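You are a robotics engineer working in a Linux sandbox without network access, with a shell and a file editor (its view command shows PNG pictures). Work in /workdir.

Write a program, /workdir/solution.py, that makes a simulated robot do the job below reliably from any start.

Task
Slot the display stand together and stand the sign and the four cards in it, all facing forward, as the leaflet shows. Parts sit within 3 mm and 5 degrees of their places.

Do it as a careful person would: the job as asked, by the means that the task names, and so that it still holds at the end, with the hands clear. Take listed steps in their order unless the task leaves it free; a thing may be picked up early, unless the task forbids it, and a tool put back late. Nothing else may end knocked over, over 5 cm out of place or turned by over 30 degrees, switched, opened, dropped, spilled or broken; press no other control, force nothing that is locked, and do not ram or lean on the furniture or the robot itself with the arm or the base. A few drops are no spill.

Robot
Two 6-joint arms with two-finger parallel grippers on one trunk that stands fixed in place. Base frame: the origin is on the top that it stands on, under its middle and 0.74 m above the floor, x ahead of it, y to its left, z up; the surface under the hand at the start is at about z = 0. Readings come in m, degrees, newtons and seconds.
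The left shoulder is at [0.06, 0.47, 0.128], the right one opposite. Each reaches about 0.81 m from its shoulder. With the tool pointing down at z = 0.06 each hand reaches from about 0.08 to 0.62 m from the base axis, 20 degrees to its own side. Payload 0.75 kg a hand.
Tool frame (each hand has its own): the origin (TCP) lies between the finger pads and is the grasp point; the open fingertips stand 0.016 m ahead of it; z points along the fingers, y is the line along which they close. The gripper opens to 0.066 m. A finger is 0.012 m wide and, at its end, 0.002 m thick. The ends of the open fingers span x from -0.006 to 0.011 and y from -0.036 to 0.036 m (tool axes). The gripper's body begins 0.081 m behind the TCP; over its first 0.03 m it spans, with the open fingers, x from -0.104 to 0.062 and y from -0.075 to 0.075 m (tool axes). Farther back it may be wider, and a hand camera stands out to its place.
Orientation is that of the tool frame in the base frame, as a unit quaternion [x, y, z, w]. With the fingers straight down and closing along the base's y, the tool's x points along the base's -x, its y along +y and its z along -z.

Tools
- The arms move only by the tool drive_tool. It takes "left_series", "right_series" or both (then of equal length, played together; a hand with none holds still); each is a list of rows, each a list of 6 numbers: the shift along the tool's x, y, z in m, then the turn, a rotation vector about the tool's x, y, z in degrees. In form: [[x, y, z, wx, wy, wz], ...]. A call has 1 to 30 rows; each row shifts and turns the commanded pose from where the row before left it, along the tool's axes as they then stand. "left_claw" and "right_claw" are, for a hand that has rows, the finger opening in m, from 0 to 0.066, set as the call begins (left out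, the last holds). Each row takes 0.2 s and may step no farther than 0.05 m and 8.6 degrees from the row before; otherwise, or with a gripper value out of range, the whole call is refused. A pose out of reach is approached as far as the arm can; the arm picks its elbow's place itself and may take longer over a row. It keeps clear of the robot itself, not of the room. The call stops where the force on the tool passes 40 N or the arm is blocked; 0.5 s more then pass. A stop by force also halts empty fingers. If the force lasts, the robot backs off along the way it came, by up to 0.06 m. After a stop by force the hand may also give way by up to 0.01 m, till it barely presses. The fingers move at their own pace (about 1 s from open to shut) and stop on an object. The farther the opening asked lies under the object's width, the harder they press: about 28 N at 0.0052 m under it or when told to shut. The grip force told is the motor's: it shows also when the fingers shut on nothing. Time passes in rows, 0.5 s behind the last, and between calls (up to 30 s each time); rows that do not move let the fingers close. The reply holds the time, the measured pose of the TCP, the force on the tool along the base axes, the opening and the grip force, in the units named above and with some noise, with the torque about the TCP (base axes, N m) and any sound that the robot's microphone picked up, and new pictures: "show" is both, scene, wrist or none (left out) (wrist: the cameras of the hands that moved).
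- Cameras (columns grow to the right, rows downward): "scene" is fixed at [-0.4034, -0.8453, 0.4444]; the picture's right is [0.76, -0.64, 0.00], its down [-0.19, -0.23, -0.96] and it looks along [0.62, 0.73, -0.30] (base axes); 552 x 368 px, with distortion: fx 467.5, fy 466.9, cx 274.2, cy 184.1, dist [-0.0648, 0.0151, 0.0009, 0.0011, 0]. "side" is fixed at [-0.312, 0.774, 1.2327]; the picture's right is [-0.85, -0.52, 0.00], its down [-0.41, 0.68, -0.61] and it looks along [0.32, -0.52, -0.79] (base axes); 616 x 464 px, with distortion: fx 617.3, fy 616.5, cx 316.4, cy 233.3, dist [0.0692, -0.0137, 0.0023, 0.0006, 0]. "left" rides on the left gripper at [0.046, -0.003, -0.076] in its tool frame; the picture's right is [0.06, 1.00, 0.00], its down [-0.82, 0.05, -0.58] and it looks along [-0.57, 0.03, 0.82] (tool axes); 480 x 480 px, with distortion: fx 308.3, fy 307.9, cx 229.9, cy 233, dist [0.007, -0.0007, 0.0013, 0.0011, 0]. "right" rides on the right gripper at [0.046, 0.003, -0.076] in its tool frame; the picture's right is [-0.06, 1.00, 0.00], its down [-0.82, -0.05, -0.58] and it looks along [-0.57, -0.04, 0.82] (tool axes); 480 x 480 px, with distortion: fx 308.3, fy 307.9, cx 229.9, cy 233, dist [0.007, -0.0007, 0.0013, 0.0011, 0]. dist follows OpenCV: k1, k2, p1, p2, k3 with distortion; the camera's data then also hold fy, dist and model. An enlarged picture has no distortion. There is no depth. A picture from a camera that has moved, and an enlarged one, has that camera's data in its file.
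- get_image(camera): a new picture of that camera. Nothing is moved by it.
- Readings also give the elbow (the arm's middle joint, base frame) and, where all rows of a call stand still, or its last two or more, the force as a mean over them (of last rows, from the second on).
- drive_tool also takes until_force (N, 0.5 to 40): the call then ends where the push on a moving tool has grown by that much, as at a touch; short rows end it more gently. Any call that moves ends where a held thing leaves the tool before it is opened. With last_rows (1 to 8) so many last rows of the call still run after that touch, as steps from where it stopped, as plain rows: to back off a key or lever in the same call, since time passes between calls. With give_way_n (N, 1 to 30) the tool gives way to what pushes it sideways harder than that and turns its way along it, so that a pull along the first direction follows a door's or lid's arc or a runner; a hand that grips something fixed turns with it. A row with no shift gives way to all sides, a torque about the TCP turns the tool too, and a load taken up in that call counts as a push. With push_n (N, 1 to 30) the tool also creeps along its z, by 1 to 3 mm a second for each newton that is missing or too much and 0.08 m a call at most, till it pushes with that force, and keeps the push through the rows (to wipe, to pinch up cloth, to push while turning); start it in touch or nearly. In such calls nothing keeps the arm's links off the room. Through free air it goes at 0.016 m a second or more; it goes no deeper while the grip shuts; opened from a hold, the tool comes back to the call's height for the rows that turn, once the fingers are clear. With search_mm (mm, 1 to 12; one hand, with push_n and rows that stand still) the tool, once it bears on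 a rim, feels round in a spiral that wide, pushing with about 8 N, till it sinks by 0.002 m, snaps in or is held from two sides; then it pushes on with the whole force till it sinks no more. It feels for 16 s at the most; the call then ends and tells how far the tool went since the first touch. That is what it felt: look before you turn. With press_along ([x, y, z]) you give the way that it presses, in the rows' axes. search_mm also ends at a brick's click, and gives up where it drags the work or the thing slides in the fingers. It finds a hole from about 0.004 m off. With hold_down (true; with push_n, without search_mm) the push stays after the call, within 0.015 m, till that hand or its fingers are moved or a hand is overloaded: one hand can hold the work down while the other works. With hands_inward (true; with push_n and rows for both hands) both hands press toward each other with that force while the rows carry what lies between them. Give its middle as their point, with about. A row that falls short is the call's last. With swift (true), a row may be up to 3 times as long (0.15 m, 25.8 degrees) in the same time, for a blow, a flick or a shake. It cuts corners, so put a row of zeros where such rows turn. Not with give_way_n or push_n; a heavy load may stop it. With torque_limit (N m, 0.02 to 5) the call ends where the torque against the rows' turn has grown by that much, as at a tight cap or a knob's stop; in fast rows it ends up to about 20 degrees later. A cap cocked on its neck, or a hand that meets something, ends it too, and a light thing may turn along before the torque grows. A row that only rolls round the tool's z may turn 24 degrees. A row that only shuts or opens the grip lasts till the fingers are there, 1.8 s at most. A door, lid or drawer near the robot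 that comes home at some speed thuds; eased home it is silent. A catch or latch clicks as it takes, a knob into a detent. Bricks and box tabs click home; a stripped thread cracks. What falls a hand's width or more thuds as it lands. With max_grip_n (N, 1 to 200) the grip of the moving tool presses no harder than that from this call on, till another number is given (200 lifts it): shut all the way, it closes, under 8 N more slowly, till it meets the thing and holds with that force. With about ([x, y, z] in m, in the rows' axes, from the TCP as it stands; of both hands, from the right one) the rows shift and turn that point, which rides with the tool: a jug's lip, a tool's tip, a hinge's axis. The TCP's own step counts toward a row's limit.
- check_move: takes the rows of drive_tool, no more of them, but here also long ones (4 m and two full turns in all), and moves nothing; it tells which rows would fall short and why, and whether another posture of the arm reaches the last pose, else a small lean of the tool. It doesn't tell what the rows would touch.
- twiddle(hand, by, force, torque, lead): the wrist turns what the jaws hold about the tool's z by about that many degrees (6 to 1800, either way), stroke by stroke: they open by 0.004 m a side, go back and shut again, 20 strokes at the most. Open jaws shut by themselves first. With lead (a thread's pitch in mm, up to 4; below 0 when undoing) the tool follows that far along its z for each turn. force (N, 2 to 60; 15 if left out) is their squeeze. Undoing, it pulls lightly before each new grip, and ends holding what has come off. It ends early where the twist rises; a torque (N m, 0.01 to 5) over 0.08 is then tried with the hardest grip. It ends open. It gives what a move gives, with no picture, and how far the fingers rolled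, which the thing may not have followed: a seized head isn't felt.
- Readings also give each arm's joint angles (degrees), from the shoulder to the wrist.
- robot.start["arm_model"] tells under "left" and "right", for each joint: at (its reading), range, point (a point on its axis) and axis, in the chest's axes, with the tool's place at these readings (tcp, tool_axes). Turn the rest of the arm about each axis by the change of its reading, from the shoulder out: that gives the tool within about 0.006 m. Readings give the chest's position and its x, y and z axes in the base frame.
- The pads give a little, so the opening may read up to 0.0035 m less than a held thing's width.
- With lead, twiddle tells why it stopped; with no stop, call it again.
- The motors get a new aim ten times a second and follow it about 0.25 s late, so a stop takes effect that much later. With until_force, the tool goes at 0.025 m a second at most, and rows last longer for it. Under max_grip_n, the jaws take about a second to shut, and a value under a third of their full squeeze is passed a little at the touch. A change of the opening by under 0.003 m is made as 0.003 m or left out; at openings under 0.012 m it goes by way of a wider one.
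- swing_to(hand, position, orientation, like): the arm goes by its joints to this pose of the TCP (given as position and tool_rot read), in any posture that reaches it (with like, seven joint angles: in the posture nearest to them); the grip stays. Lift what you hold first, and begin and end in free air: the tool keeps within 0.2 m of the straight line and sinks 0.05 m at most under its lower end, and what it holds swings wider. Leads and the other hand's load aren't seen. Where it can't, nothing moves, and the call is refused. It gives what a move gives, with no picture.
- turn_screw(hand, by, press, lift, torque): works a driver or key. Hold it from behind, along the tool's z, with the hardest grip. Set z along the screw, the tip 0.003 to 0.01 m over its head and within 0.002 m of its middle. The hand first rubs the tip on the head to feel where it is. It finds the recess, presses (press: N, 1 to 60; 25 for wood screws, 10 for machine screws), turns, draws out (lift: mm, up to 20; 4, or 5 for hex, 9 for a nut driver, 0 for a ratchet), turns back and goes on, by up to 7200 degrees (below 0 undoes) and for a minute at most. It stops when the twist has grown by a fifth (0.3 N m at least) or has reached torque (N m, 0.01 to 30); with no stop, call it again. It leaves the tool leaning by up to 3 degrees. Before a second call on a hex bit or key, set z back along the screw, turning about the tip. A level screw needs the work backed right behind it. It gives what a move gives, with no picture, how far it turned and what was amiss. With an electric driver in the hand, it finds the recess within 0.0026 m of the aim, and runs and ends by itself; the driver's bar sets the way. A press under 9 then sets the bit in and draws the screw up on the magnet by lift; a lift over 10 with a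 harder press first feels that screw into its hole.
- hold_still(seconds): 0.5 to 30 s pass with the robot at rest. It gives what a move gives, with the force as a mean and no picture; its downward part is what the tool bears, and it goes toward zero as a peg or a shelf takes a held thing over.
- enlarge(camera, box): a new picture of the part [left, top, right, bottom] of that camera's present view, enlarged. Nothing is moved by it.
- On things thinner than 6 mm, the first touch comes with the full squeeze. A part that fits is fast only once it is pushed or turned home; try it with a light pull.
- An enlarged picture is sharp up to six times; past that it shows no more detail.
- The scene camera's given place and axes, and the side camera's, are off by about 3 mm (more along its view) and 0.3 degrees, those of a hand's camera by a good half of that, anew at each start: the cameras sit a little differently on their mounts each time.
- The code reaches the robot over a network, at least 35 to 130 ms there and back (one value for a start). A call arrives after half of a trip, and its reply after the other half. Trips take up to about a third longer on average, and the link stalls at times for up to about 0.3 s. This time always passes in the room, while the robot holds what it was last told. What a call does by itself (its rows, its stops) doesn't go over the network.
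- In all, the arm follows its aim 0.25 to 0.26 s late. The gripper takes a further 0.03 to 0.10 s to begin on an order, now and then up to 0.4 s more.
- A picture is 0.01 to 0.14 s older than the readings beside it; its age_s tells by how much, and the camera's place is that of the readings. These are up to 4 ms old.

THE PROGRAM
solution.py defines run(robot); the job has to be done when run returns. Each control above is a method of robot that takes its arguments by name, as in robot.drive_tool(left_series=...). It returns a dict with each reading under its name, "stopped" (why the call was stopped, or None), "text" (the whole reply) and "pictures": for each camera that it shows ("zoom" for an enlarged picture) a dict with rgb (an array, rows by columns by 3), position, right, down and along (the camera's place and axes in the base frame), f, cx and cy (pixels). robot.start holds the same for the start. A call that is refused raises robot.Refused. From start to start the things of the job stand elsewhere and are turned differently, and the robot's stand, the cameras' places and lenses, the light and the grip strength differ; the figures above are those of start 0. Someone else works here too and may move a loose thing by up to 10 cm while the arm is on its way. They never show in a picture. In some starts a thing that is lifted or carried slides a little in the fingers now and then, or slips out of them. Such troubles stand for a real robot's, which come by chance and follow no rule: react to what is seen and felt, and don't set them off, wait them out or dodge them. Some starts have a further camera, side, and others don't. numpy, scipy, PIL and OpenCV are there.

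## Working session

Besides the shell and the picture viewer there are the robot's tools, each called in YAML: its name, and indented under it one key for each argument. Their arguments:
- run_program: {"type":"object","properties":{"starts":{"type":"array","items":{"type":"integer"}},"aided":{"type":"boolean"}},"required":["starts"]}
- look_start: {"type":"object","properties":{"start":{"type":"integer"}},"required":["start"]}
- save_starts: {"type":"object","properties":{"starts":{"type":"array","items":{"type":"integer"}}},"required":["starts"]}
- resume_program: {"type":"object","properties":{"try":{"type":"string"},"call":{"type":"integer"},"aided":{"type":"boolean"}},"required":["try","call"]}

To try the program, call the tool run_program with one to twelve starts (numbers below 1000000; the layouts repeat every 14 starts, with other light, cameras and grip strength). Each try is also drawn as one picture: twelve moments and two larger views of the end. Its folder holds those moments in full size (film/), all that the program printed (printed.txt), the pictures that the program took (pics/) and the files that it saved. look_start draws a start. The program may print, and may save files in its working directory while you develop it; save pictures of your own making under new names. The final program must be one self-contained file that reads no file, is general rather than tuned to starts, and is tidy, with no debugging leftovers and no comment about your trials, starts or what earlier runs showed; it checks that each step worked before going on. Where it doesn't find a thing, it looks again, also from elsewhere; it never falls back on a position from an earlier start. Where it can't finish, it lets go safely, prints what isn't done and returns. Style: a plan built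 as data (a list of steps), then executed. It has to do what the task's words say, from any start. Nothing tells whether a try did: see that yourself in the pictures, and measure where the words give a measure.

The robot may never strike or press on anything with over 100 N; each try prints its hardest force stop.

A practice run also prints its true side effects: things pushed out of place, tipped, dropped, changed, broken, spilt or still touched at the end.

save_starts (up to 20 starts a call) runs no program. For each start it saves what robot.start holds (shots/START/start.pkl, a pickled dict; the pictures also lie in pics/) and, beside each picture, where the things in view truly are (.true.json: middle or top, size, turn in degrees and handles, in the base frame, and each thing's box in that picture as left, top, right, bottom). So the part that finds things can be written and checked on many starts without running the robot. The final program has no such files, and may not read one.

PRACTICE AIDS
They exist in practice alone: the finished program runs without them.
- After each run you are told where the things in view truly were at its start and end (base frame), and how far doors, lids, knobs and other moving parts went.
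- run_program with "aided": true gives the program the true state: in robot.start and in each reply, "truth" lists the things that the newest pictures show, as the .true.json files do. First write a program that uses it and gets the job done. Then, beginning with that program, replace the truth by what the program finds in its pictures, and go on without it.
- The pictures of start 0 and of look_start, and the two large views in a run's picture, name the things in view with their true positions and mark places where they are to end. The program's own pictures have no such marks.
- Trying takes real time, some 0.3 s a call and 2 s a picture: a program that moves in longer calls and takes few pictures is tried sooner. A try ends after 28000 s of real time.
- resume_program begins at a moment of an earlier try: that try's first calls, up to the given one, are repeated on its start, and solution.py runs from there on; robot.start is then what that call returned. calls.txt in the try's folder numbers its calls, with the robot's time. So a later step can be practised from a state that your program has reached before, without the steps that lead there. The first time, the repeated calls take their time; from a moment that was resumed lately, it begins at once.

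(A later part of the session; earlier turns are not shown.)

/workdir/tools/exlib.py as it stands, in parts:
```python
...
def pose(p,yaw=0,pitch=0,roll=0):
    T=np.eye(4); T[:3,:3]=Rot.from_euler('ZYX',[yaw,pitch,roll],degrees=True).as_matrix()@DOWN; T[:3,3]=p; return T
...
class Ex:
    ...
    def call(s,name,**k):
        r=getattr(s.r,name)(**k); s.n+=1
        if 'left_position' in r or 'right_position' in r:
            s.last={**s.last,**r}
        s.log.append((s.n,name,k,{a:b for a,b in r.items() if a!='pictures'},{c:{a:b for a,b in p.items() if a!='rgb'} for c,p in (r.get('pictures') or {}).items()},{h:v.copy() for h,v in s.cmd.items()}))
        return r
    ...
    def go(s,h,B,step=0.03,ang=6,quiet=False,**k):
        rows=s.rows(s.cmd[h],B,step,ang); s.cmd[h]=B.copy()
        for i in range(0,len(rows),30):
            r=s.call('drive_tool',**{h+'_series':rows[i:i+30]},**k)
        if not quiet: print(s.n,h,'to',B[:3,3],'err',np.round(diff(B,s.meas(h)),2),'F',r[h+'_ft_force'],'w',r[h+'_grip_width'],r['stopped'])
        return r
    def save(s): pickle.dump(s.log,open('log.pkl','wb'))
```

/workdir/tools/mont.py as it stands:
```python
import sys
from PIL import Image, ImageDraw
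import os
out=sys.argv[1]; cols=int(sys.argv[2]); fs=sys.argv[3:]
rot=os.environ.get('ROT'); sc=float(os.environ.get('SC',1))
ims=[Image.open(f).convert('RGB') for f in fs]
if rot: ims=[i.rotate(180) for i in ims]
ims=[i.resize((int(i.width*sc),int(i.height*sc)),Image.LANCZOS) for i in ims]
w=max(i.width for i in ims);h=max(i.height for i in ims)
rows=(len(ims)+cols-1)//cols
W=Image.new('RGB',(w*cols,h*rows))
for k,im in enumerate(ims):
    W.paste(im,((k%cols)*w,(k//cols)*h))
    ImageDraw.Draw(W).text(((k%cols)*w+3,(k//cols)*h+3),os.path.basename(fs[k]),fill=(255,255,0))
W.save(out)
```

```bash
cd /workdir; cut -c1-200 runs/005_start3/printed.txt; ls runs/005_start3 runs/005_start3/pics; ROT=1 python3 tools/mont.py scratch/m.png 4 $(ls runs/005_start3/pics/*left.png | tail -n +2)
```

```text
1 left to [0.3961 0.4699 0.2482] err [-0.5  -0.1   0.1  -0.    0.23  0.  ] F [-3.2, -0.4, -2.3] w 0.066 None
time_s: 0.8
left_position: [0.3956, 0.4698, 0.2483]
left_tool_rot: [-0.001, 1.0, 0.001, -0.006]
left_ft_force: [-3.2, -0.4, -2.3]
left_mean force: [-2.25, -0.1, -1.79]
left_ft_torque: [0.01, -0.12, -0.01]
left_grip_width: 0.066
left_finger_force: 0.1
left_joint angles: [0.1, -4.0, 0.0, 90.8, -0.1, 94.0, 0.1]
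left_elbow: [0.0991, 0.47, 0.431]
right_position: [0.3465, -0.4844, 0.253]
right_tool_rot: [0.001, 1.0, 0.0, -0.004]
right_ft_force: [0.6, 0.5, 0.0]
right_mean force: [-0.29, 0.11, -0.07]
right_ft_torque: [-0.01, -0.04, 0.03]
right_grip_width: 0.066
right_finger_force: 0.0
right_joint angles: [-2.8, -13.3, 0.0, 99.6, 0.0, 94.1, -2.8]
right_elbow: [0.049, -0.4691, 0.4339]
left joints allow a turn about the tool's z of: [170.0, -170.0]
chest position: [-0.0001, -0.0, 0.1279]
chest axes: [[1.0, 0.0, 0.0], [0.0, 1.0, 0.0], [0.0, 0.0, 1.0]]
['stopped', 'text', 'time_s', 'left_position', 'left_tool_rot', 'left_ft_force', 'left_mean force', 'left_ft_torque', 'left_grip_width', 'left_finger_force', 'left_joint angles', 'left_elbow', 'right_
2 left to [0.3961 0.4699 0.2482] err [-0.5  -0.1   0.2  -0.    0.23  0.  ] F [-3.0, 0.3, -1.6] w 0.066 None
3 left to [0.3  0.4  0.25] err [ 6.   -0.4  -0.3   0.23  0.46  0.11] F [5.0, -0.9, 2.0] w 0.066 None
4 left to [0.12 0.24 0.2 ] err [-0.6   2.9  -0.2   0.69 -0.57  0.  ] F [-0.3, 3.1, -1.0] w 0.066 None
5 left to [0.12 0.24 0.2 ] err [-1.5   1.6  -0.4   0.57 -0.57 -0.11] F [0.1, 2.4, -1.9] w 0.066 None
[76.3, -22.8, 0.0, 118.2, -0.7, 85.0, 76.2]
6 left to [0.122 0.24  0.2  ] err [-2.7   1.8  -0.3   0.57 -0.57  0.  ] F [-1.8, 3.5, -1.9] w 0.066 None
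7 left to [0.124 0.24  0.2  ] err [-2.4   1.5  -0.7   0.46 -0.69  0.  ] F [-1.8, 2.9, -0.9] w 0.066 None
8 left to [0.126 0.24  0.2  ] err [-2.1   1.8  -0.8   0.46 -0.69  0.  ] F [-1.1, 2.5, -0.8] w 0.066 None
9 left to [0.128 0.24  0.2  ] err [-2.3   1.8  -0.9   0.46 -0.69  0.  ] F [-1.2, 2.7, -1.0] w 0.066 None
10 left to [0.13 0.24 0.2 ] err [-1.4   2.2  -1.3   0.46 -0.57  0.  ] F [-1.3, 4.2, -3.0] w 0.066 None
11 left to [0.132 0.24  0.2  ] err [-1.4   2.5  -1.5   0.57 -0.57  0.  ] F [-1.2, 3.4, -1.7] w 0.066 None
12 left to [0.13 0.24 0.2 ] err [ 0.3   2.2  -1.3   0.57 -0.57 -0.11] F [-1.3, 4.2, -1.6] w 0.066 None
13 left to [0.128 0.24  0.2  ] err [ 0.6   1.3  -1.2   0.57 -0.57 -0.11] F [-0.7, 0.6, -0.9] w 0.066 None
14 left to [0.126 0.24  0.2  ] err [ 0.8   0.7  -1.4   0.46 -0.69 -0.11] F [0.4, -0.8, 1.8] w 0.066 None
15 left to [0.124 0.24  0.2  ] err [ 0.8  -0.1  -1.3   0.46 -0.69 -0.11] F [1.0, 0.7, 0.3] w 0.066 None
16 left to [0.122 0.24  0.2  ] err [ 0.8  -0.5  -1.2   0.46 -0.69 -0.11] F [0.7, -1.2, 1.5] w 0.066 None
17 left to [0.12 0.24 0.2 ] err [ 0.3  -1.3  -1.6   0.46 -0.69 -0.11] F [1.1, -2.6, 1.1] w 0.066 None
18 left to [0.12  0.242 0.2  ] err [ 0.   -3.3  -1.7   0.46 -0.69 -0.11] F [1.0, -1.3, 1.2] w 0.066 None
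19 left to [0.12  0.244 0.2  ] err [-0.3  -3.3  -3.6   0.92 -0.57  0.  ] F [1.7, -4.1, 0.6] w 0.066 None
20 left to [0.12  0.246 0.2  ] err [-0.6  -2.9  -4.5   1.15 -0.57  0.  ] F [1.0, -5.0, 1.5] w 0.066 None
21 left to [0.12  0.248 0.2  ] err [-0.1  -3.3  -4.6   1.15 -0.46  0.  ] F [0.5, -4.7, 1.7] w 0.066 None
22 left to [0.12 0.25 0.2 ] err [ 0.   -3.2  -4.2   1.03 -0.57  0.  ] F [0.0, -5.6, 0.7] w 0.066 None
23 left to [0.12  0.252 0.2  ] err [ 0.1  -3.1  -4.1   0.92 -0.57  0.  ] F [0.7, -4.8, 1.4] w 0.066 None
24 left to [0.12 0.25 0.2 ] err [ 0.3  -0.9  -4.2   1.03 -0.57  0.  ] F [0.7, -1.6, -0.7] w 0.066 None
25 left to [0.12  0.248 0.2  ] err [ 0.1   1.   -4.2   0.92 -0.57 -0.11] F [0.2, 0.4, -1.2] w 0.066 None
26 left to [0.12  0.246 0.2  ] err [ 0.    2.5  -3.7   0.8  -0.57 -0.11] F [0.4, 2.9, -2.1] w 0.066 None
27 left to [0.12  0.244 0.2  ] err [-0.5   2.6  -1.7   0.46 -0.69 -0.11] F [-1.0, 3.9, -1.1] w 0.066 None
28 left to [0.12  0.242 0.2  ] err [-0.1   3.8  -2.2   0.57 -0.69 -0.11] F [-0.5, 4.2, -2.3] w 0.066 None
29 left to [0.12 0.24 0.2 ] err [-0.1   3.8  -2.5   0.69 -0.69 -0.11] F [-0.3, 4.9, -2.3] w 0.066 None
30 left to [0.12  0.24  0.202] err [-0.2   2.4  -2.4   0.46 -0.69 -0.11] F [-0.8, 3.2, -1.8] w 0.066 None
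31 left to [0.12  0.24  0.204] err [-0.2   2.2  -3.    0.46 -0.69 -0.11] F [-1.0, 2.9, -2.7] w 0.066 None
32 left to [0.12  0.24  0.206] err [-0.1   2.7  -3.1   0.57 -0.69 -0.11] F [-0.5, 2.8, -3.4] w 0.066 None
33 left to [0.12  0.24  0.208] err [-0.6   2.2  -3.2   0.46 -0.69 -0.11] F [-0.2, 2.8, -2.8] w 0.066 None
34 left to [0.12 0.24 0.21] err [-0.9   2.2  -3.2   0.57 -0.69 -0.11] F [-0.2, 3.2, -2.7] w 0.066 None
35 left to [0.12  0.24  0.212] err [-0.9   1.8  -3.5   0.57 -0.69 -0.11] F [-0.2, 3.6, -2.7] w 0.066 None
36 left to [0.12 0.24 0.21] err [-0.8   1.4  -1.2   0.46 -0.69 -0.11] F [-0.5, 1.4, 1.0] w 0.066 None
37 left to [0.12  0.24  0.208] err [-0.5   0.7  -0.    0.34 -0.8  -0.11] F [0.0, -1.3, 2.1] w 0.066 None
38 left to [0.12  0.24  0.206] err [-0.5   0.3   0.8   0.23 -0.8  -0.11] F [0.2, -0.7, 2.5] w 0.066 None
39 left to [0.12  0.24  0.204] err [-0.4   0.4   1.    0.11 -0.8  -0.11] F [0.8, 0.1, 2.8] w 0.066 None
40 left to [0.12  0.24  0.202] err [-0.5   0.5   0.6   0.11 -0.8  -0.11] F [0.6, -0.1, 2.8] w 0.066 None
41 left to [0.12 0.24 0.2 ] err [-0.2   0.1   1.6  -0.11 -0.92 -0.11] F [0.2, 0.1, 2.3] w 0.066 None
42 left to [0.12 0.24 0.17] err [-0.6   0.1   2.   -0.11 -0.8  -0.23] F [1.4, 0.0, 1.7] w 0.066 None
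43 left to [0.16 0.17 0.17] err [-0.6   2.8  -2.5   0.58 -0.5  -0.59] F [-1.5, 4.6, -1.8] w 0.066 None
44 left to [0.2  0.12 0.12] err [-1.3   4.   -2.9   0.89 -0.57 -0.49] F [-1.8, 4.6, 0.2] w 0.066 None
45 left to [0.2  0.12 0.2 ] err [  1.4   -0.9  -16.4    2.27  -0.    -0.16] F [1.3, -0.9, -3.4] w 0.066 None
46 left to [0.2 0.2 0.2] err [ 0.4  -1.8  -6.7   1.49 -0.11  0.  ] F [2.6, -4.2, 1.7] w 0.066 None
47 left to [0.05 0.28 0.2 ] err [ 1.8  -2.7  -5.6   0.73 -0.89  0.4 ] F [0.2, -4.3, 1.7] w 0.066 None
48 left to [0.05 0.28 0.1 ] err [ 0.4   0.1   1.9  -0.08 -0.73 -0.16] F [-0.1, 0.1, 2.4] w 0.066 None
49 left to [0.05 0.28 0.2 ] err [  1.5    1.7  -10.6    1.54  -0.89  -0.  ] F [0.1, -2.0, -3.3] w 0.066 None
50 left to [0.17 0.1  0.2 ] err [-2.5   1.7  -4.2   0.57 -0.57 -0.  ] F [-1.4, 5.5, -2.3] w 0.066 None
51 left to [0.17 0.06 0.12] err [ 1.2   1.3   1.2   0.32 -0.65 -0.16] F [0.7, -0.3, 3.2] w 0.066 None
52 left to [0.14 0.   0.15] err [ 1.5   2.7  -4.4   0.57 -0.57 -0.34] F [-1.7, 6.6, -1.4] w 0.066 None
{'stopped': None, 'text': 'every row is in reach', 'every row is in reach': '', 'truth': [{'name': 'oak plinth', 'centre': [0.179, 0.002, 0.01], 'size': [0.2, 0.14, 0.02], 'yaw': -87.0, 'tilt': 0, 'fo
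runs/005_start3:
calls.txt
film
film.png
log.pkl
pics
printed.txt
solution.py

runs/005_start3/pics:
000_left.json
000_left.png
000_right.json
000_right.png
000_scene.json
000_scene.png
000_side.json
000_side.png
004_left.json
004_left.png
048_left.json
048_left.png
049_left.json
049_left.png
050_left.json
050_left.png
054_left.json
054_left.png
056_left.json
056_left.png
058_left.json
058_left.png
060_left.json
060_left.png
061_left.json
061_left.png
```

View /workdir/scratch/m.png

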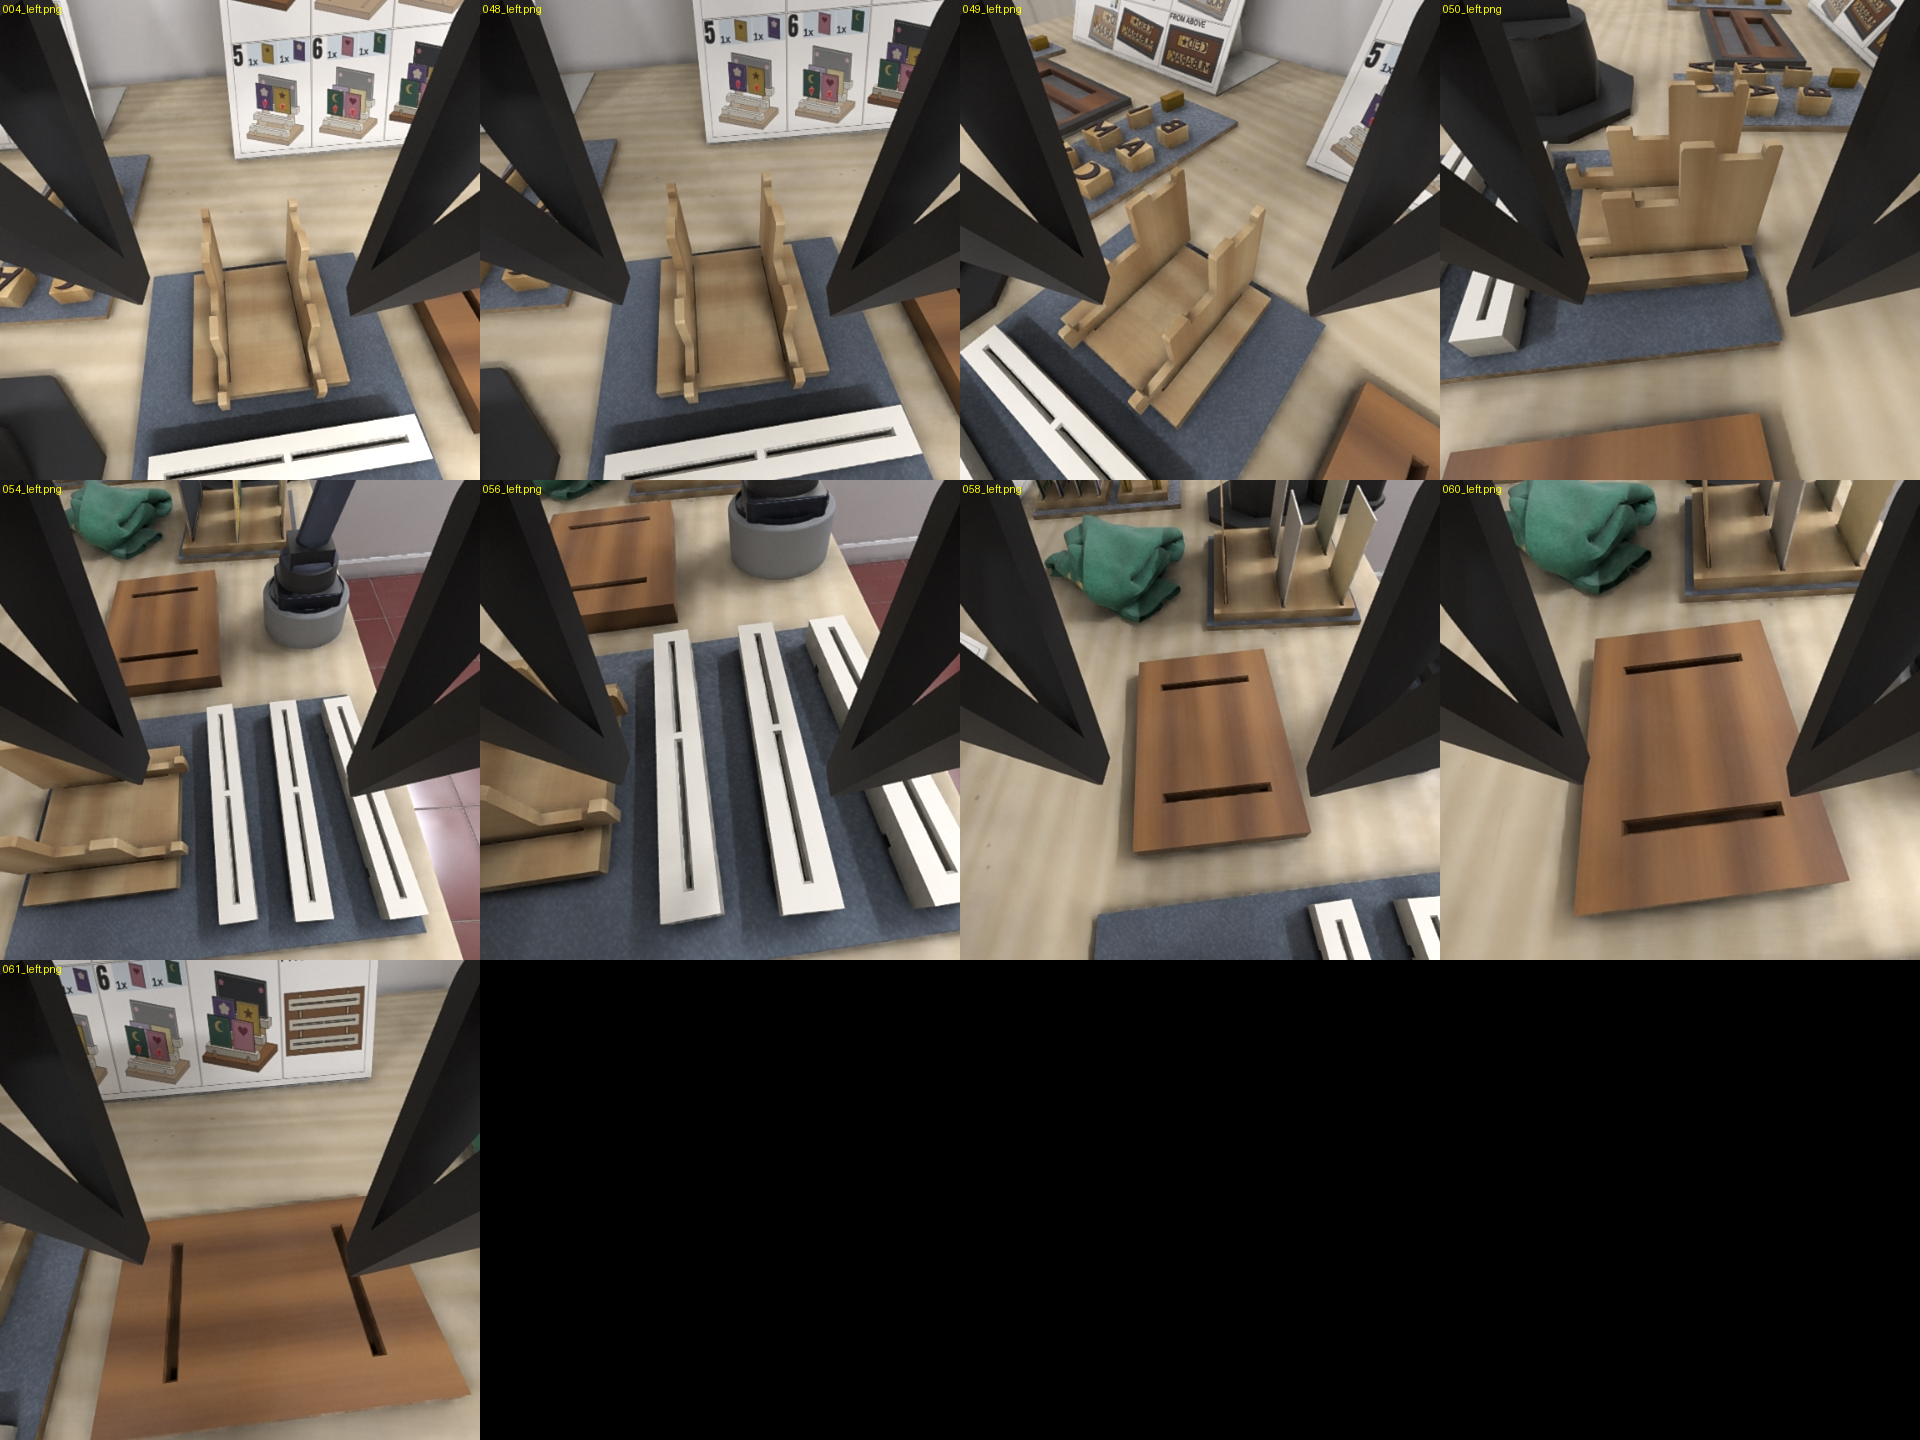

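```bash
cd /workdir; cat >> tools/exlib.py <<'E'
def proj(p,X):
    R=np.array([p['right'],p['down'],p['along']]); c=(np.asarray(X,float)-p['position'])@R.T
    return c[...,:2]/c[...,2:]*p['f']+[p['cx'],p['cy']]
def zoom(e,cam,c,half):
    c=np.clip(c,half,480-half)
    return e.call('enlarge',camera=cam,box=[int(c[0]-half),int(c[1]-half),int(c[0]+half),int(c[1]+half)])
def zoom180(e,cam,c,half): return zoom(e,cam,479-np.array(c),half)
E
cat > scratch/e2.py <<'E'
def run(robot):
    e=Ex(robot); L='left'; R='right'
    e.go(L,pose([0.3,0.4,0.25]))
    e.go(L,pose([0.12,0.24,0.2]))
    e.go(L,pose([0.16,0.17,0.17],yaw=45))
    e.go(L,pose([0.2,0.12,0.12],yaw=90),show='wrist')
    zoom180(e,L,(240,190),120)
    zoom180(e,L,(285,160),55)
    zoom180(e,L,(200,205),50)
    zoom180(e,L,(160,175),50)
    zoom180(e,L,(55,305),50)
    e.go(L,pose([0.2,0.12,0.2],yaw=90))
    e.go(L,pose([0.2,0.2,0.2],yaw=0))
    e.go(L,pose([0.05,0.28,0.2],yaw=-90))
    e.go(L,pose([0.05,0.28,0.1],yaw=-90),show='wrist')
    zoom180(e,L,(250,290),160)
    zoom180(e,L,(210,405),45)
    zoom180(e,L,(200,255),40)
    zoom180(e,L,(420,380),50)
    e.go(L,pose([0.05,0.28,0.2],yaw=-90))
    e.go(L,pose([0.17,0.1,0.2],yaw=-90))
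    e.go(L,pose([0.17,0.06,0.12],yaw=-90),show='wrist')
    zoom180(e,L,(270,290),160)
    zoom180(e,L,(210,345),40)
    zoom180(e,L,(325,330),40)
    e.go(L,pose([0.14,0.0,0.15],yaw=0),show='wrist')
    zoom180(e,L,(172,400),40)
    zoom180(e,L,(175,300),40)
    e.go(L,pose([0.14,0.24,0.2],yaw=0))
    e.go(L,pose([-0.06,0.24,0.2],yaw=0))
    e.go(L,pose([-0.08,0.24,0.07],yaw=0),show='wrist')
    zoom180(e,L,(240,250),140)
    e.go(L,pose([-0.06,0.24,0.2],yaw=0))
    # right
    e.go(R,pose([0.2,-0.3,0.27]))
    e.go(R,pose([0.0,-0.25,0.27]),show='wrist')
    zoom180(e,R,(240,330),140)
    e.go(R,pose([-0.05,-0.25,0.2]),show='wrist')
    zoom180(e,R,(240,280),140)
    e.go(R,pose([0.08,-0.25,0.25]))
    e.go(R,pose([0.08,-0.3,0.22],yaw=90),show='wrist')
    e.go(R,pose([0.08,-0.2,0.25],yaw=0))
    e.go(R,pose([0.08,-0.2,0.22],yaw=-90),show='wrist')
    e.save()
E
cat tools/exlib.py scratch/e2.py > solution.py
```

```text
(no output)
```

run_program:
  starts: [3]

```text
start 3: the program ran to its end; ended at 53 s after 40 calls; force stops 0; side effects: none; picture: runs/006_start3/film.png
truly, at the start (base frame, m): oak plinth middle [0.179, 0.002, 0.01], turned -87.0 degrees; stepped cheek middle [0.191, 0.281, 0.054], turned -86.0 degrees; stepped cheek middle [0.195, 0.211, 0.054], turned -86.0 degrees; slotted ledge middle [-0.019, 0.236, 0.019], turned -85.0 degrees; slotted ledge middle [0.038, 0.236, 0.019], turned -88.0 degrees; slotted ledge middle [0.094, 0.235, 0.019], turned -85.0 degrees; green stall card middle [0.072, -0.312, 0.061], turned -93.0 degrees; pink stall card middle [0.007, -0.202, 0.061], turned -93.0 degrees; purple stall card middle [0.002, -0.308, 0.061], turned -93.0 degrees; yellow stall card middle [0.077, -0.206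, 0.061], turned -93.0 degrees; stall sign middle [0.148, -0.262, 0.069], turned -93.0 degrees; lantern post middle [0.305, -0.517, 0.065], turned -90.0 degrees; purple lantern panel middle [0.356, -0.545, 0.057], turned -90.0 degrees; green lantern panel middle [0.39, -0.545, 0.057], turned -90.0 degrees; lantern post middle [0.305, -0.573, 0.065], turned -90.0 degrees; lantern post middle [0.25, -0.517, 0.065], turned -90.0 degrees
truly, at the end (base frame, m): oak plinth middle [0.179, 0.002, 0.01], turned -87.0 degrees; stepped cheek middle [0.191, 0.281, 0.054], turned -86.0 degrees; stepped cheek middle [0.195, 0.211, 0.054], turned -86.0 degrees; slotted ledge middle [-0.019, 0.236, 0.019], turned -85.0 degrees; slotted ledge middle [0.038, 0.236, 0.019], turned -88.0 degrees; slotted ledge middle [0.094, 0.235, 0.019], turned -85.0 degrees; green stall card middle [0.072, -0.312, 0.061], turned -93.0 degrees; pink stall card middle [0.007, -0.202, 0.061], turned -93.0 degrees; purple stall card middle [0.002, -0.308, 0.061], turned -93.0 degrees; yellow stall card middle [0.077, -0.206, 0.061], turned -93.0 degrees; stall sign middle [0.148, -0.262, 0.069], turned -93.0 degrees; stall card rack middle [0.076, -0.259, 0.01], turned -93.0 degrees; stand parts board middle [0.113, 0.241, 0.01], turned -86.0 degrees; green t-shirt middle [0.304, -0.292, 0.023], its own corners (two of the hem, then the upper outer ends) [[0.215, -0.312, 0.002], [0.285, -0.371, 0.015], [0.359, -0.38, 0.011], [0.269, -0.191, 0.001]], the middle of its top edge [0.411, -0.325, 0.014], 24% lying open; lantern post middle [0.25, -0.517, 0.065], turned -90.0 degrees; crescent type block middle [0.249, 0.429, 0.02], turned -86.0 degrees
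1 left to [0.3  0.4  0.25] err [ 5.6  -0.6  -2.1   0.23  0.46  0.11] F [4.2, -1.4, 1.9] w 0.066 None
2 left to [0.12 0.24 0.2 ] err [ 1.4   4.   -0.4   0.69 -0.57  0.11] F [-1.3, 4.1, -1.4] w 0.066 None
3 left to [0.16 0.17 0.17] err [-0.6   4.9  -2.2   0.73 -0.57 -0.59] F [-1.6, 3.3, -1.1] w 0.066 None
4 left to [0.2  0.12 0.12] err [-1.    3.4  -2.1   0.73 -0.57 -0.65] F [-2.5, 4.0, -0.9] w 0.066 None
10 left to [0.2  0.12 0.2 ] err [  0.9   -1.3  -16.6    2.35   0.08   0.16] F [0.4, -0.8, -2.5] w 0.066 None
11 left to [0.2 0.2 0.2] err [-0.2  -3.2  -7.    1.49 -0.23  0.34] F [2.9, -4.8, 0.6] w 0.066 None
12 left to [0.05 0.28 0.2 ] err [ 0.   -2.4  -4.    1.13 -0.97  0.49] F [-1.1, -4.6, 1.7] w 0.066 None
13 left to [0.05 0.28 0.1 ] err [ 1.3   1.4   2.2   0.08 -0.73  0.16] F [-0.1, 0.2, 2.5] w 0.066 None
18 left to [0.05 0.28 0.2 ] err [ 0.5   1.4  -9.1   1.94 -1.13  0.16] F [0.8, -1.9, -3.2] w 0.066 None
19 left to [0.17 0.1  0.2 ] err [-2.3   2.1  -3.3   0.81 -0.65  0.08] F [-1.7, 4.6, -2.2] w 0.066 None
20 left to [0.17 0.06 0.12] err [ 2.5   0.4   1.3   0.49 -0.65 -0.  ] F [0.8, -0.9, 1.3] w 0.066 None
24 left to [0.14 0.   0.15] err [ 2.1   2.8  -5.4   0.8  -0.69 -0.34] F [-1.4, 6.7, -1.9] w 0.066 None
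27 left to [0.14 0.24 0.2 ] err [ 0.3  -4.2  -4.7   1.15 -0.46 -0.11] F [0.7, -4.1, 0.4] w 0.066 None
28 left to [-0.06  0.24  0.2 ] err [ 3.7   1.6  -4.6   0.69 -1.15 -0.11] F [2.4, 4.3, -1.1] w 0.066 None
29 left to [-0.08  0.24  0.07] err [ 3.4  -1.2   0.4   0.   -0.69 -0.23] F [0.8, -0.1, 2.3] w 0.066 None
31 left to [-0.06  0.24  0.2 ] err [ -0.6    0.1  -12.7    1.72  -1.72  -0.11] F [-1.0, -0.3, -3.2] w 0.066 None
32 right to [ 0.2  -0.3   0.27] err [-1.9  -1.1  -4.2  -1.03 -0.23  0.  ] F [-0.3, -0.3, -3.6] w 0.066 None
33 right to [ 0.   -0.25  0.27] err [ 2.6  -4.5  -5.3  -0.8  -1.03 -0.23] F [1.6, -3.3, -2.6] w 0.066 None
35 right to [-0.05 -0.25  0.2 ] err [ 2.9  -0.7  -0.1   0.   -0.92 -0.11] F [0.3, -0.2, 2.9] w 0.066 None
37 right to [ 0.08 -0.25  0.25] err [-0.5   0.4  -7.   -1.49 -0.69  0.  ] F [0.2, 0.8, -3.5] w 0.066 None
38 right to [ 0.08 -0.3   0.22] err [ 0.    1.4  -2.3  -1.22 -0.73 -0.16] F [-0.9, 3.6, 2.9] w 0.066 None
39 right to [ 0.08 -0.2   0.25] err [-0.9  -2.9  -2.7  -0.57 -0.92  0.23] F [0.3, -3.6, -3.8] w 0.066 None
40 right to [ 0.08 -0.2   0.22] err [-0.1  -1.    0.4  -0.32 -0.65  1.38] F [-0.2, 1.0, 3.4] w 0.066 None
```

```bash
cd /workdir; ROT=1 python3 tools/mont.py scratch/m.png 4 $(ls runs/006_start3/pics/*.png | tail -n +5 | head -12);  ROT=1 python3 tools/mont.py scratch/m2.png 4 $(ls runs/006_start3/pics/*.png | tail -n +17)
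```

```text
(no output)
```

View /workdir/scratch/m.png

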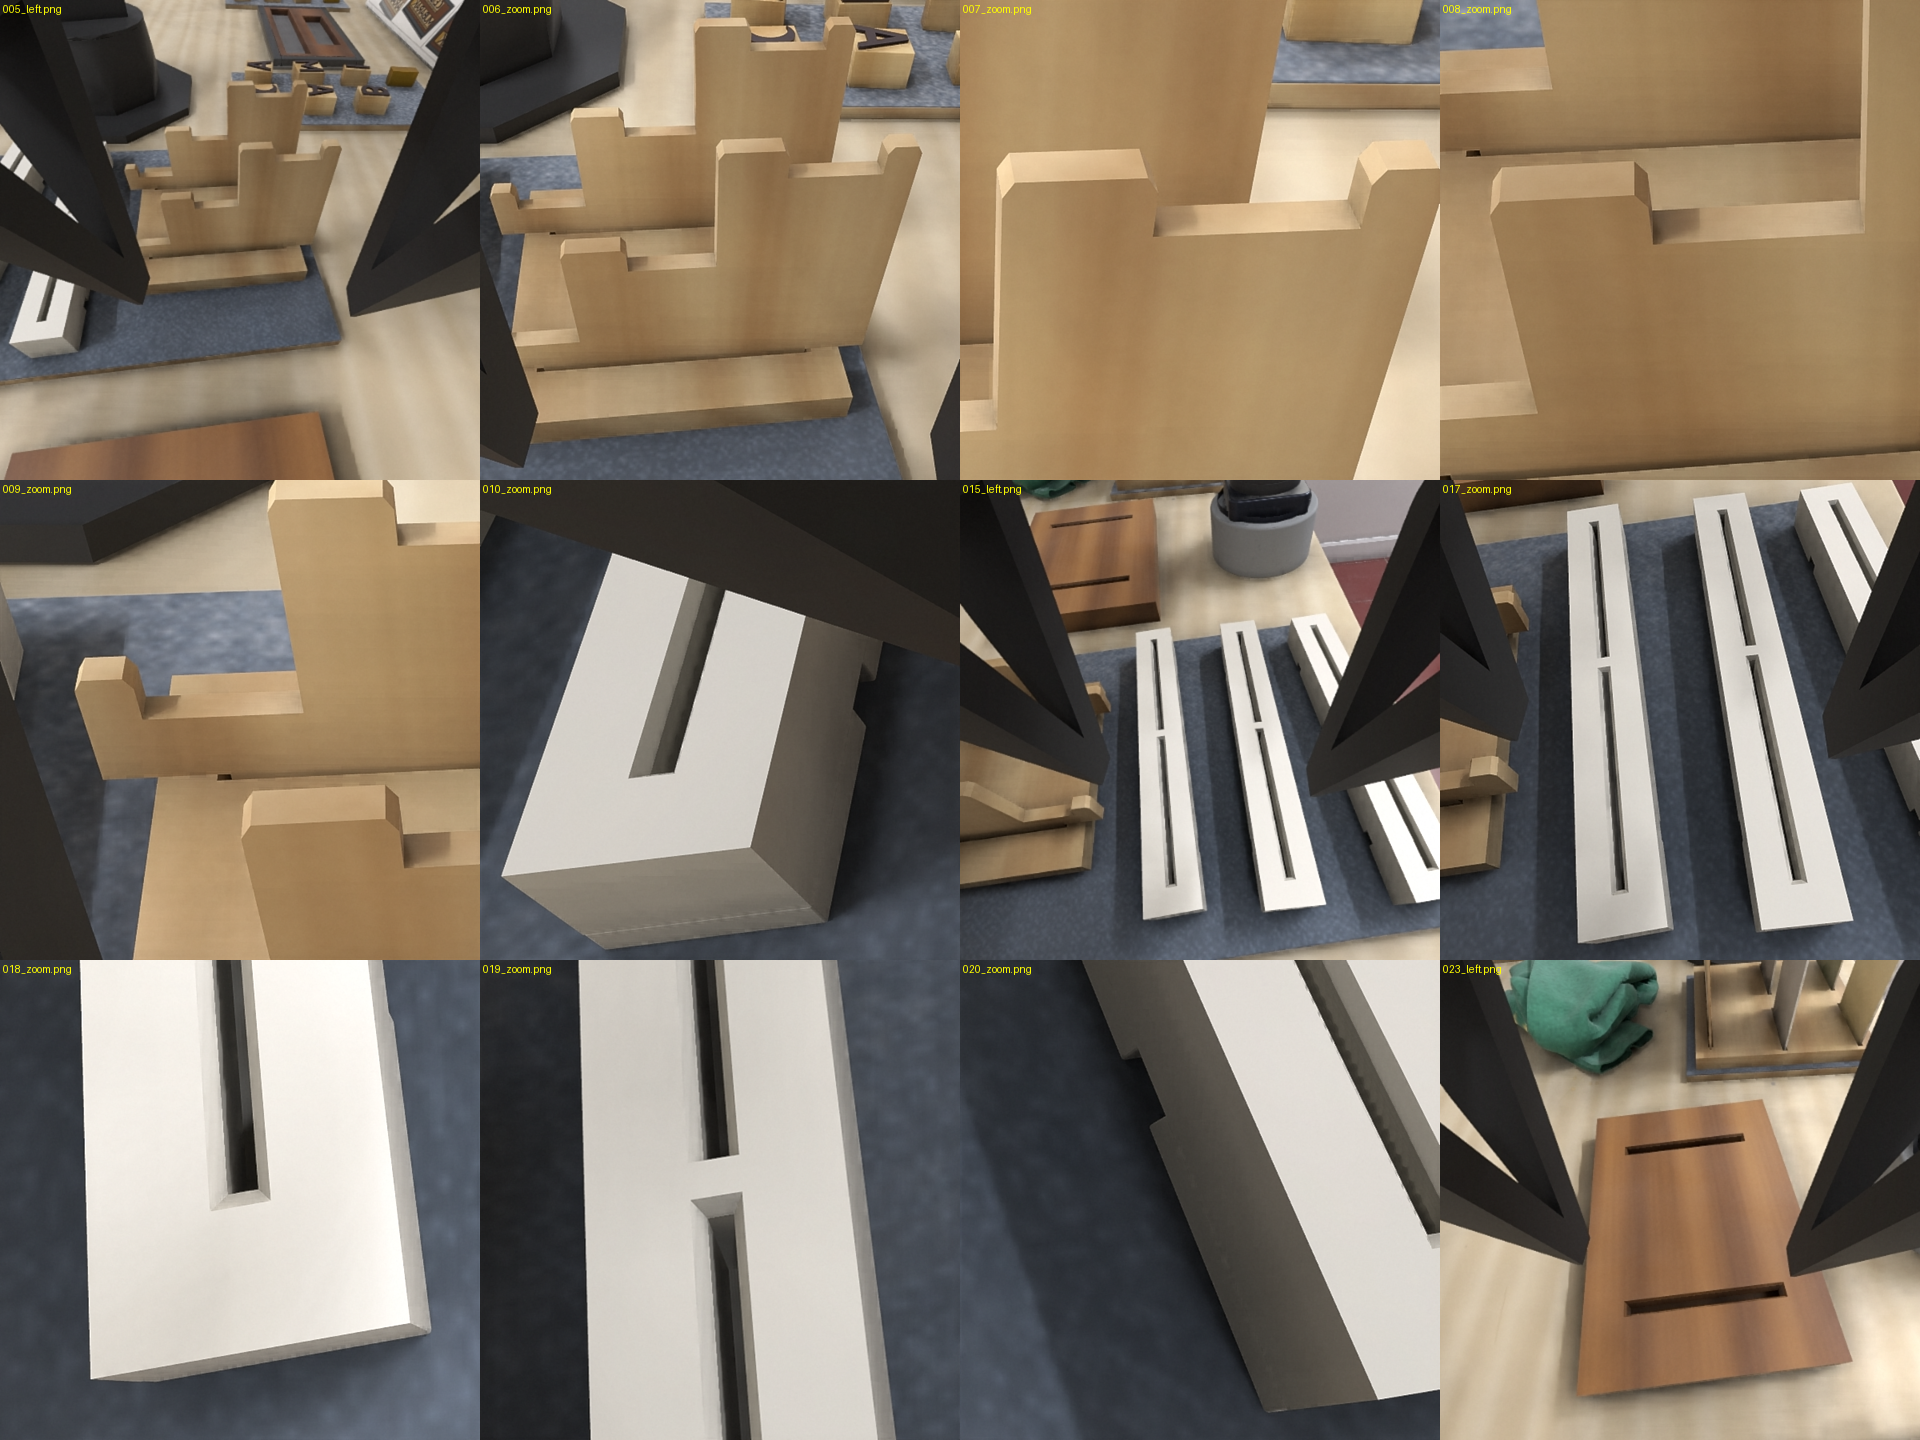

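View /workdir/scratch/m2.png

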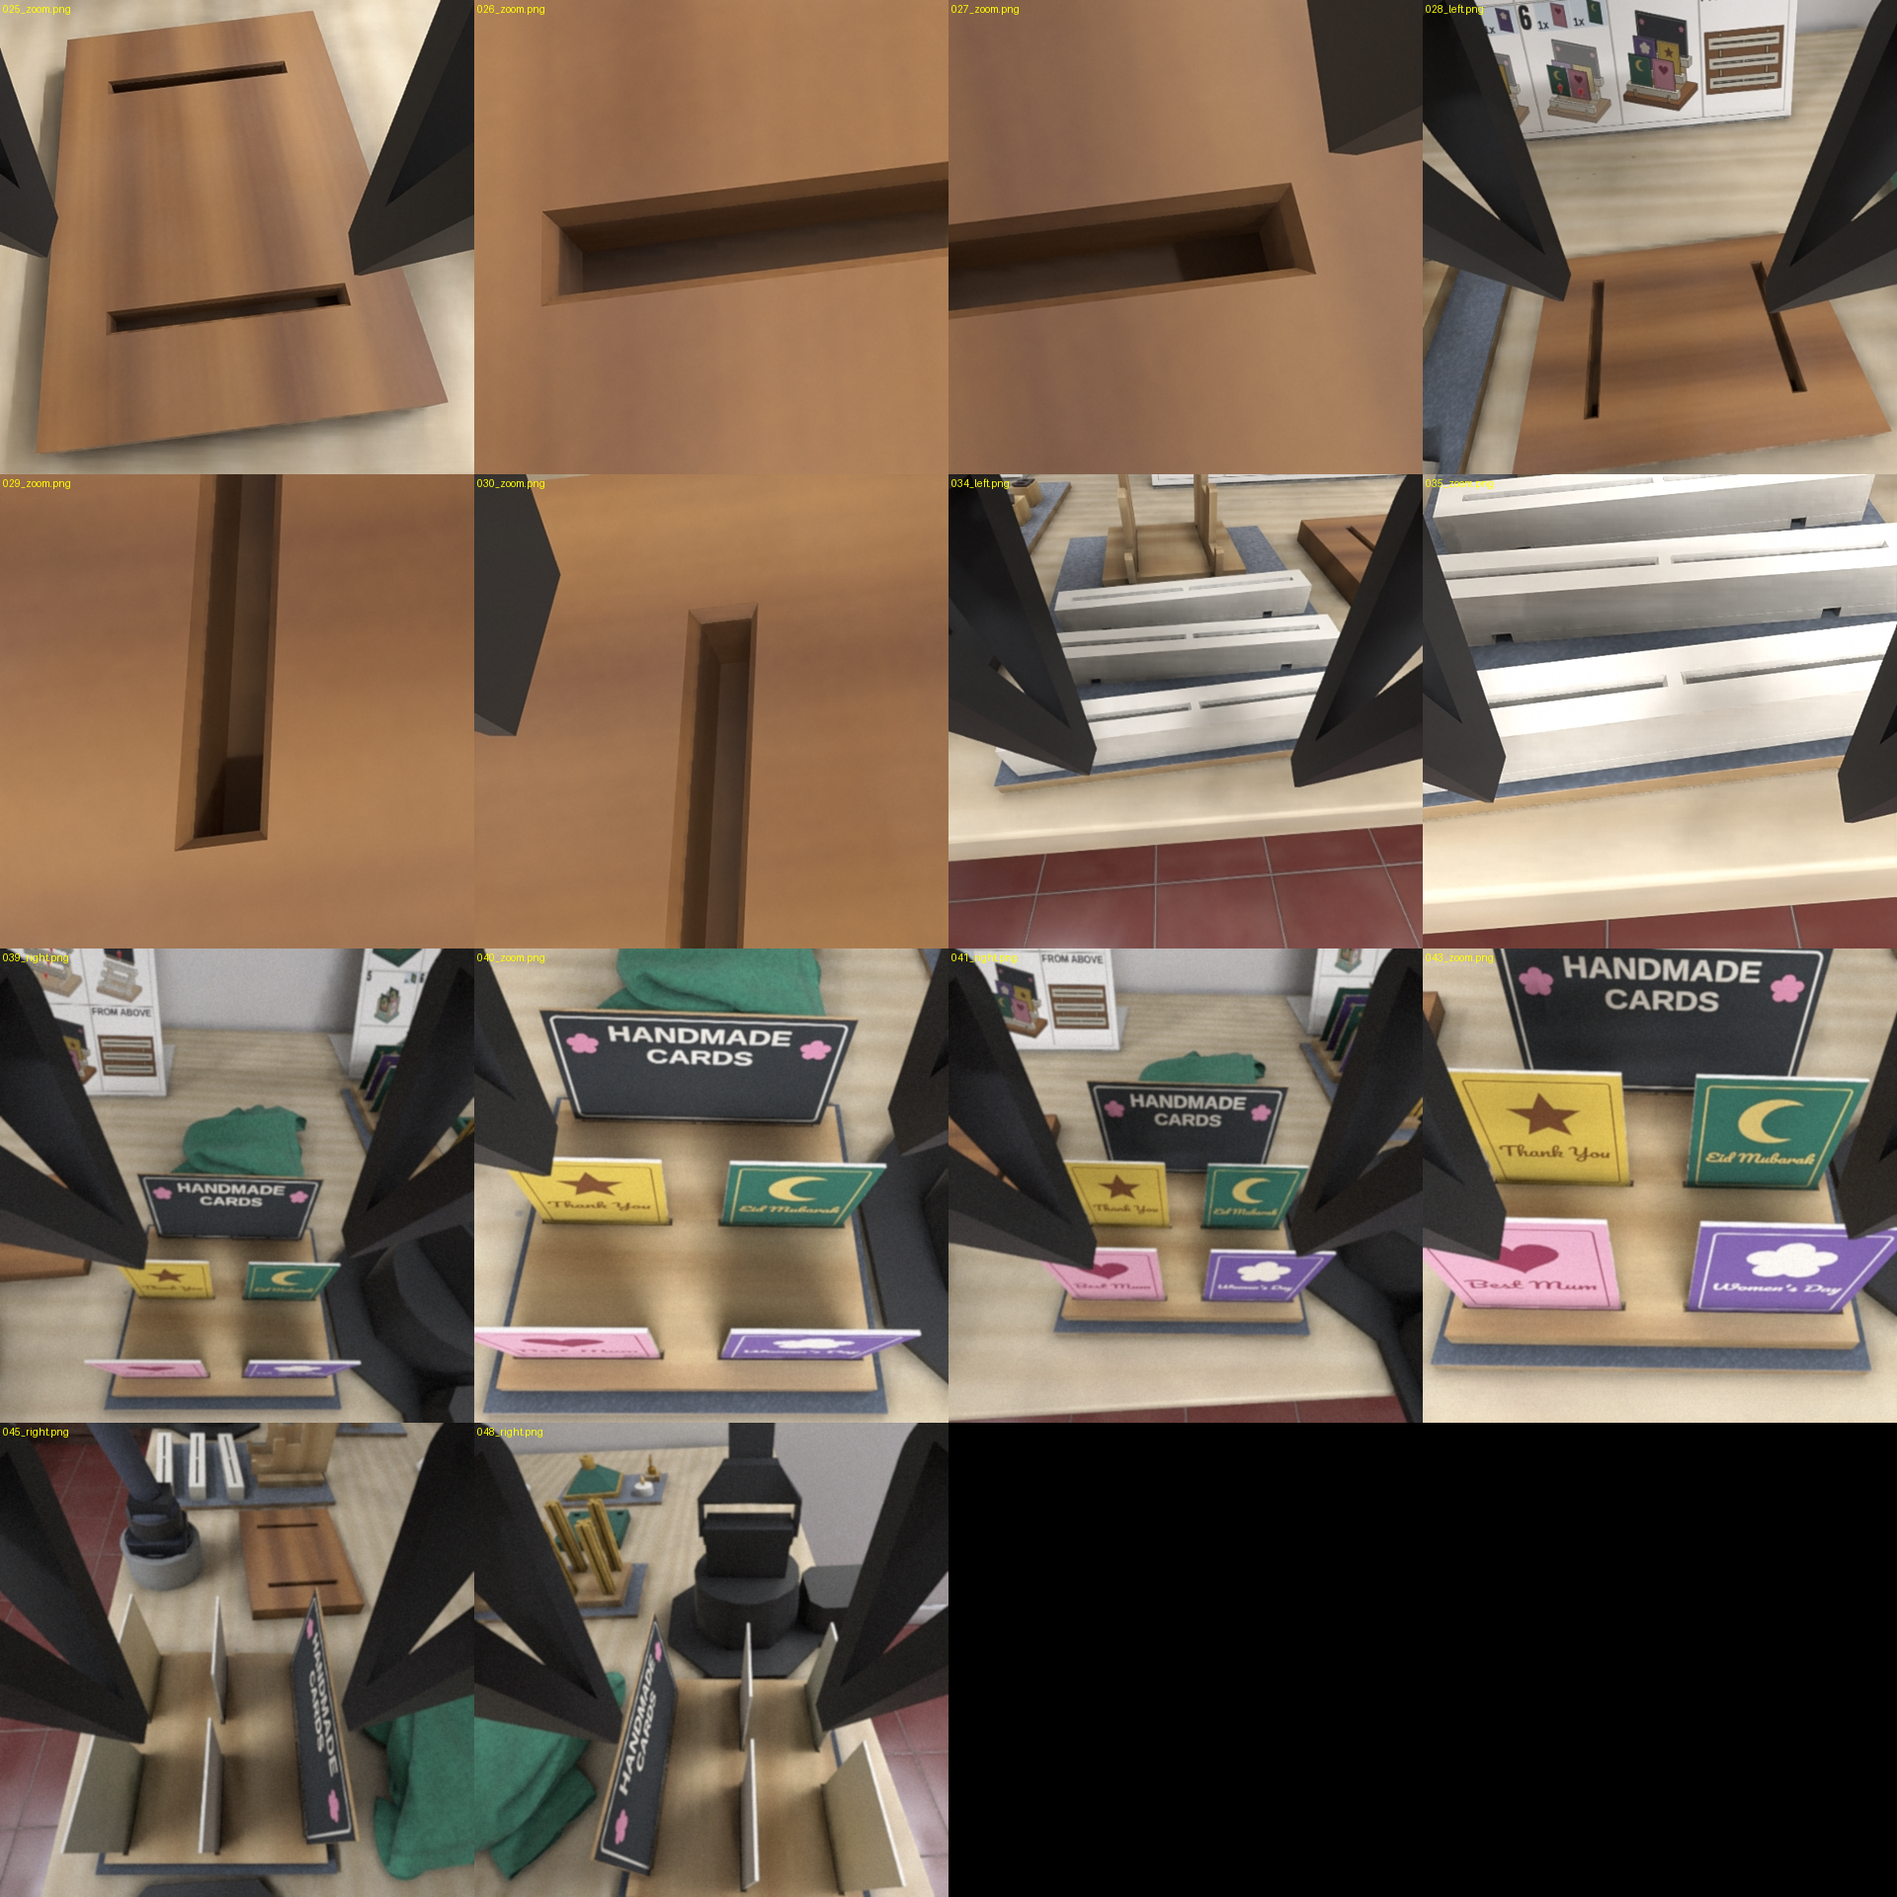

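```bash
cd /workdir; cat > scratch/m1.py <<'E'
import numpy as np, cv2, json
np.set_printoptions(precision=2,suppress=True,linewidth=200)
def cam(n):
    import glob
    j=json.load(open(glob.glob(f'runs/006_start3/pics/{n:03d}_*.json')[0])); return j
def rays(n,uv):
    j=cam(n); uv=479-np.array(uv,float)
    return np.c_[(uv[:,0]-j['cx'])/j['f'],(uv[:,1]-j['cy'])/j['f'],np.ones(len(uv))]
def pnp(r,X):
    ok,rv,tv=cv2.solvePnP(np.array(X,float),r[:,:2].copy(),np.eye(3),None,flags=cv2.SOLVEPNP_SQPNP)
    rv,tv=cv2.solvePnPRefineLM(np.array(X,float),r[:,:2].copy(),np.eye(3),None,rv,tv)
    R=cv2.Rodrigues(rv)[0]; c=np.array(X)@R.T+tv.T
    print('res',(c[:,:2]/c[:,2:]-r[:,:2]).ravel()*600)
    return R,(-R.T@tv).ravel()
def hit(R,C,r,ax,v):
    d=r@R; t=(v-C[ax])/d[:,ax]; return C+d*t[:,None]
R,C=pnp(rays(25,[(68,40),(317,11),(453,406),(37,458)]),[(70,-100,20),(-70,-100,20),(-70,100,20),(70,100,20)])
print(C,R,cam(25))
print(hit(R,C,rays(25,[(110,83),(289,62),(291,73),(110,96),(108,317),(350,287),(355,308),(108,339)]),2,20))
print(hit(R,C,rays(26,[(68,214),(68,309)]),2,20),hit(R,C,rays(27,[(347,185),(372,277)]),2,20))
print('inner',hit(R,C,rays(26,[(87,228),(86,299)]),2,18.5),hit(R,C,rays(27,[(337,206),(352,271)]),2,18.5))
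print('floor',hit(R,C,rays(26,[(110,254)]),1,60-3.4))
# ledge: picture 17, left ledge
R,C=pnp(np.r_[rays(17,[(127,32),(178,25)]),rays(18,[(409,363),(91,418)])],[(12.5,-90,22),(-12.5,-90,22),(-12.5,90,22),(12.5,90,22)])
print(C,R)
print(hit(R,C,rays(18,[(210,251),(270,239)]),2,22),hit(R,C,rays(19,[(211,239),(262,232),(210,202),(259,194)]),2,22))
print('inner',hit(R,C,rays(18,[(228,234),(258,229)]),2,20.5),hit(R,C,rays(19,[(229,258),(254,254)]),2,20.5))
print('notch',hit(R,C,rays(18,[(388,52),(393,62)]),0,-12.5), hit(R,C,rays(18,[(431,372)]),0,-12.5))
E
python3 scratch/m1.py
```

```text
res [-0.38  0.2   0.65  0.08 -0.1  -0.24 -0.05  0.08]
[  3.84 106.21 197.22] [[ 0.99 -0.11  0.05]
 [-0.12 -0.85  0.52]
 [-0.01 -0.52 -0.85]] {'position': [0.1684, 0.106, 0.1969], 'right': [0.998, 0.0611, 0.0132], 'down': [0.0429, -0.8224, 0.5672], 'along': [0.0456, -0.5655, -0.8234], 'f': 462.2, 'cx': 271.5, 'cy': 306.1, 'age_s': 0.049}
[[ 46.4  -63.88  20.  ]
 [-47.21 -63.87  20.  ]
 [-46.7  -56.14  20.  ]
 [ 46.35 -54.99  20.  ]
 [ 46.59  56.35  20.  ]
 [-46.92  56.16  20.  ]
 [-46.64  64.21  20.  ]
 [ 46.53  64.5   20.  ]]
[[47.29 55.62 20.  ]
 [47.21 64.44 20.  ]] [[-46.45  55.52  20.  ]
 [-46.44  64.39  20.  ]]
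inner [[45.81 56.76 18.5 ]
 [45.88 63.38 18.5 ]] [[-45.39  56.99  18.5 ]
 [-45.17  63.26  18.5 ]]
floor [[46.04 56.6   7.49]]
res [-0.1   0.03  0.1  -0.02 -0.    0.    0.   -0.01]
[-21.76  97.6  171.17] [[ 0.99 -0.15  0.05]
 [-0.15 -0.83  0.54]
 [-0.04 -0.54 -0.84]]
[[ 2.5  79.83 22.  ]
 [-2.43 79.7  22.  ]] [[ 2.57  1.34 22.  ]
 [-2.33  1.41 22.  ]
 [ 2.45 -2.89 22.  ]
 [-2.32 -2.97 22.  ]]
inner [[ 1.18 78.62 20.5 ]
 [-1.31 78.63 20.5 ]] [[ 1.2   2.82 20.5 ]
 [-1.21  2.79 20.5 ]]
notch [[-12.5   61.99  -1.81]
 [-12.5   61.54  -9.1 ]] [[-12.5   89.42  -9.69]]
```

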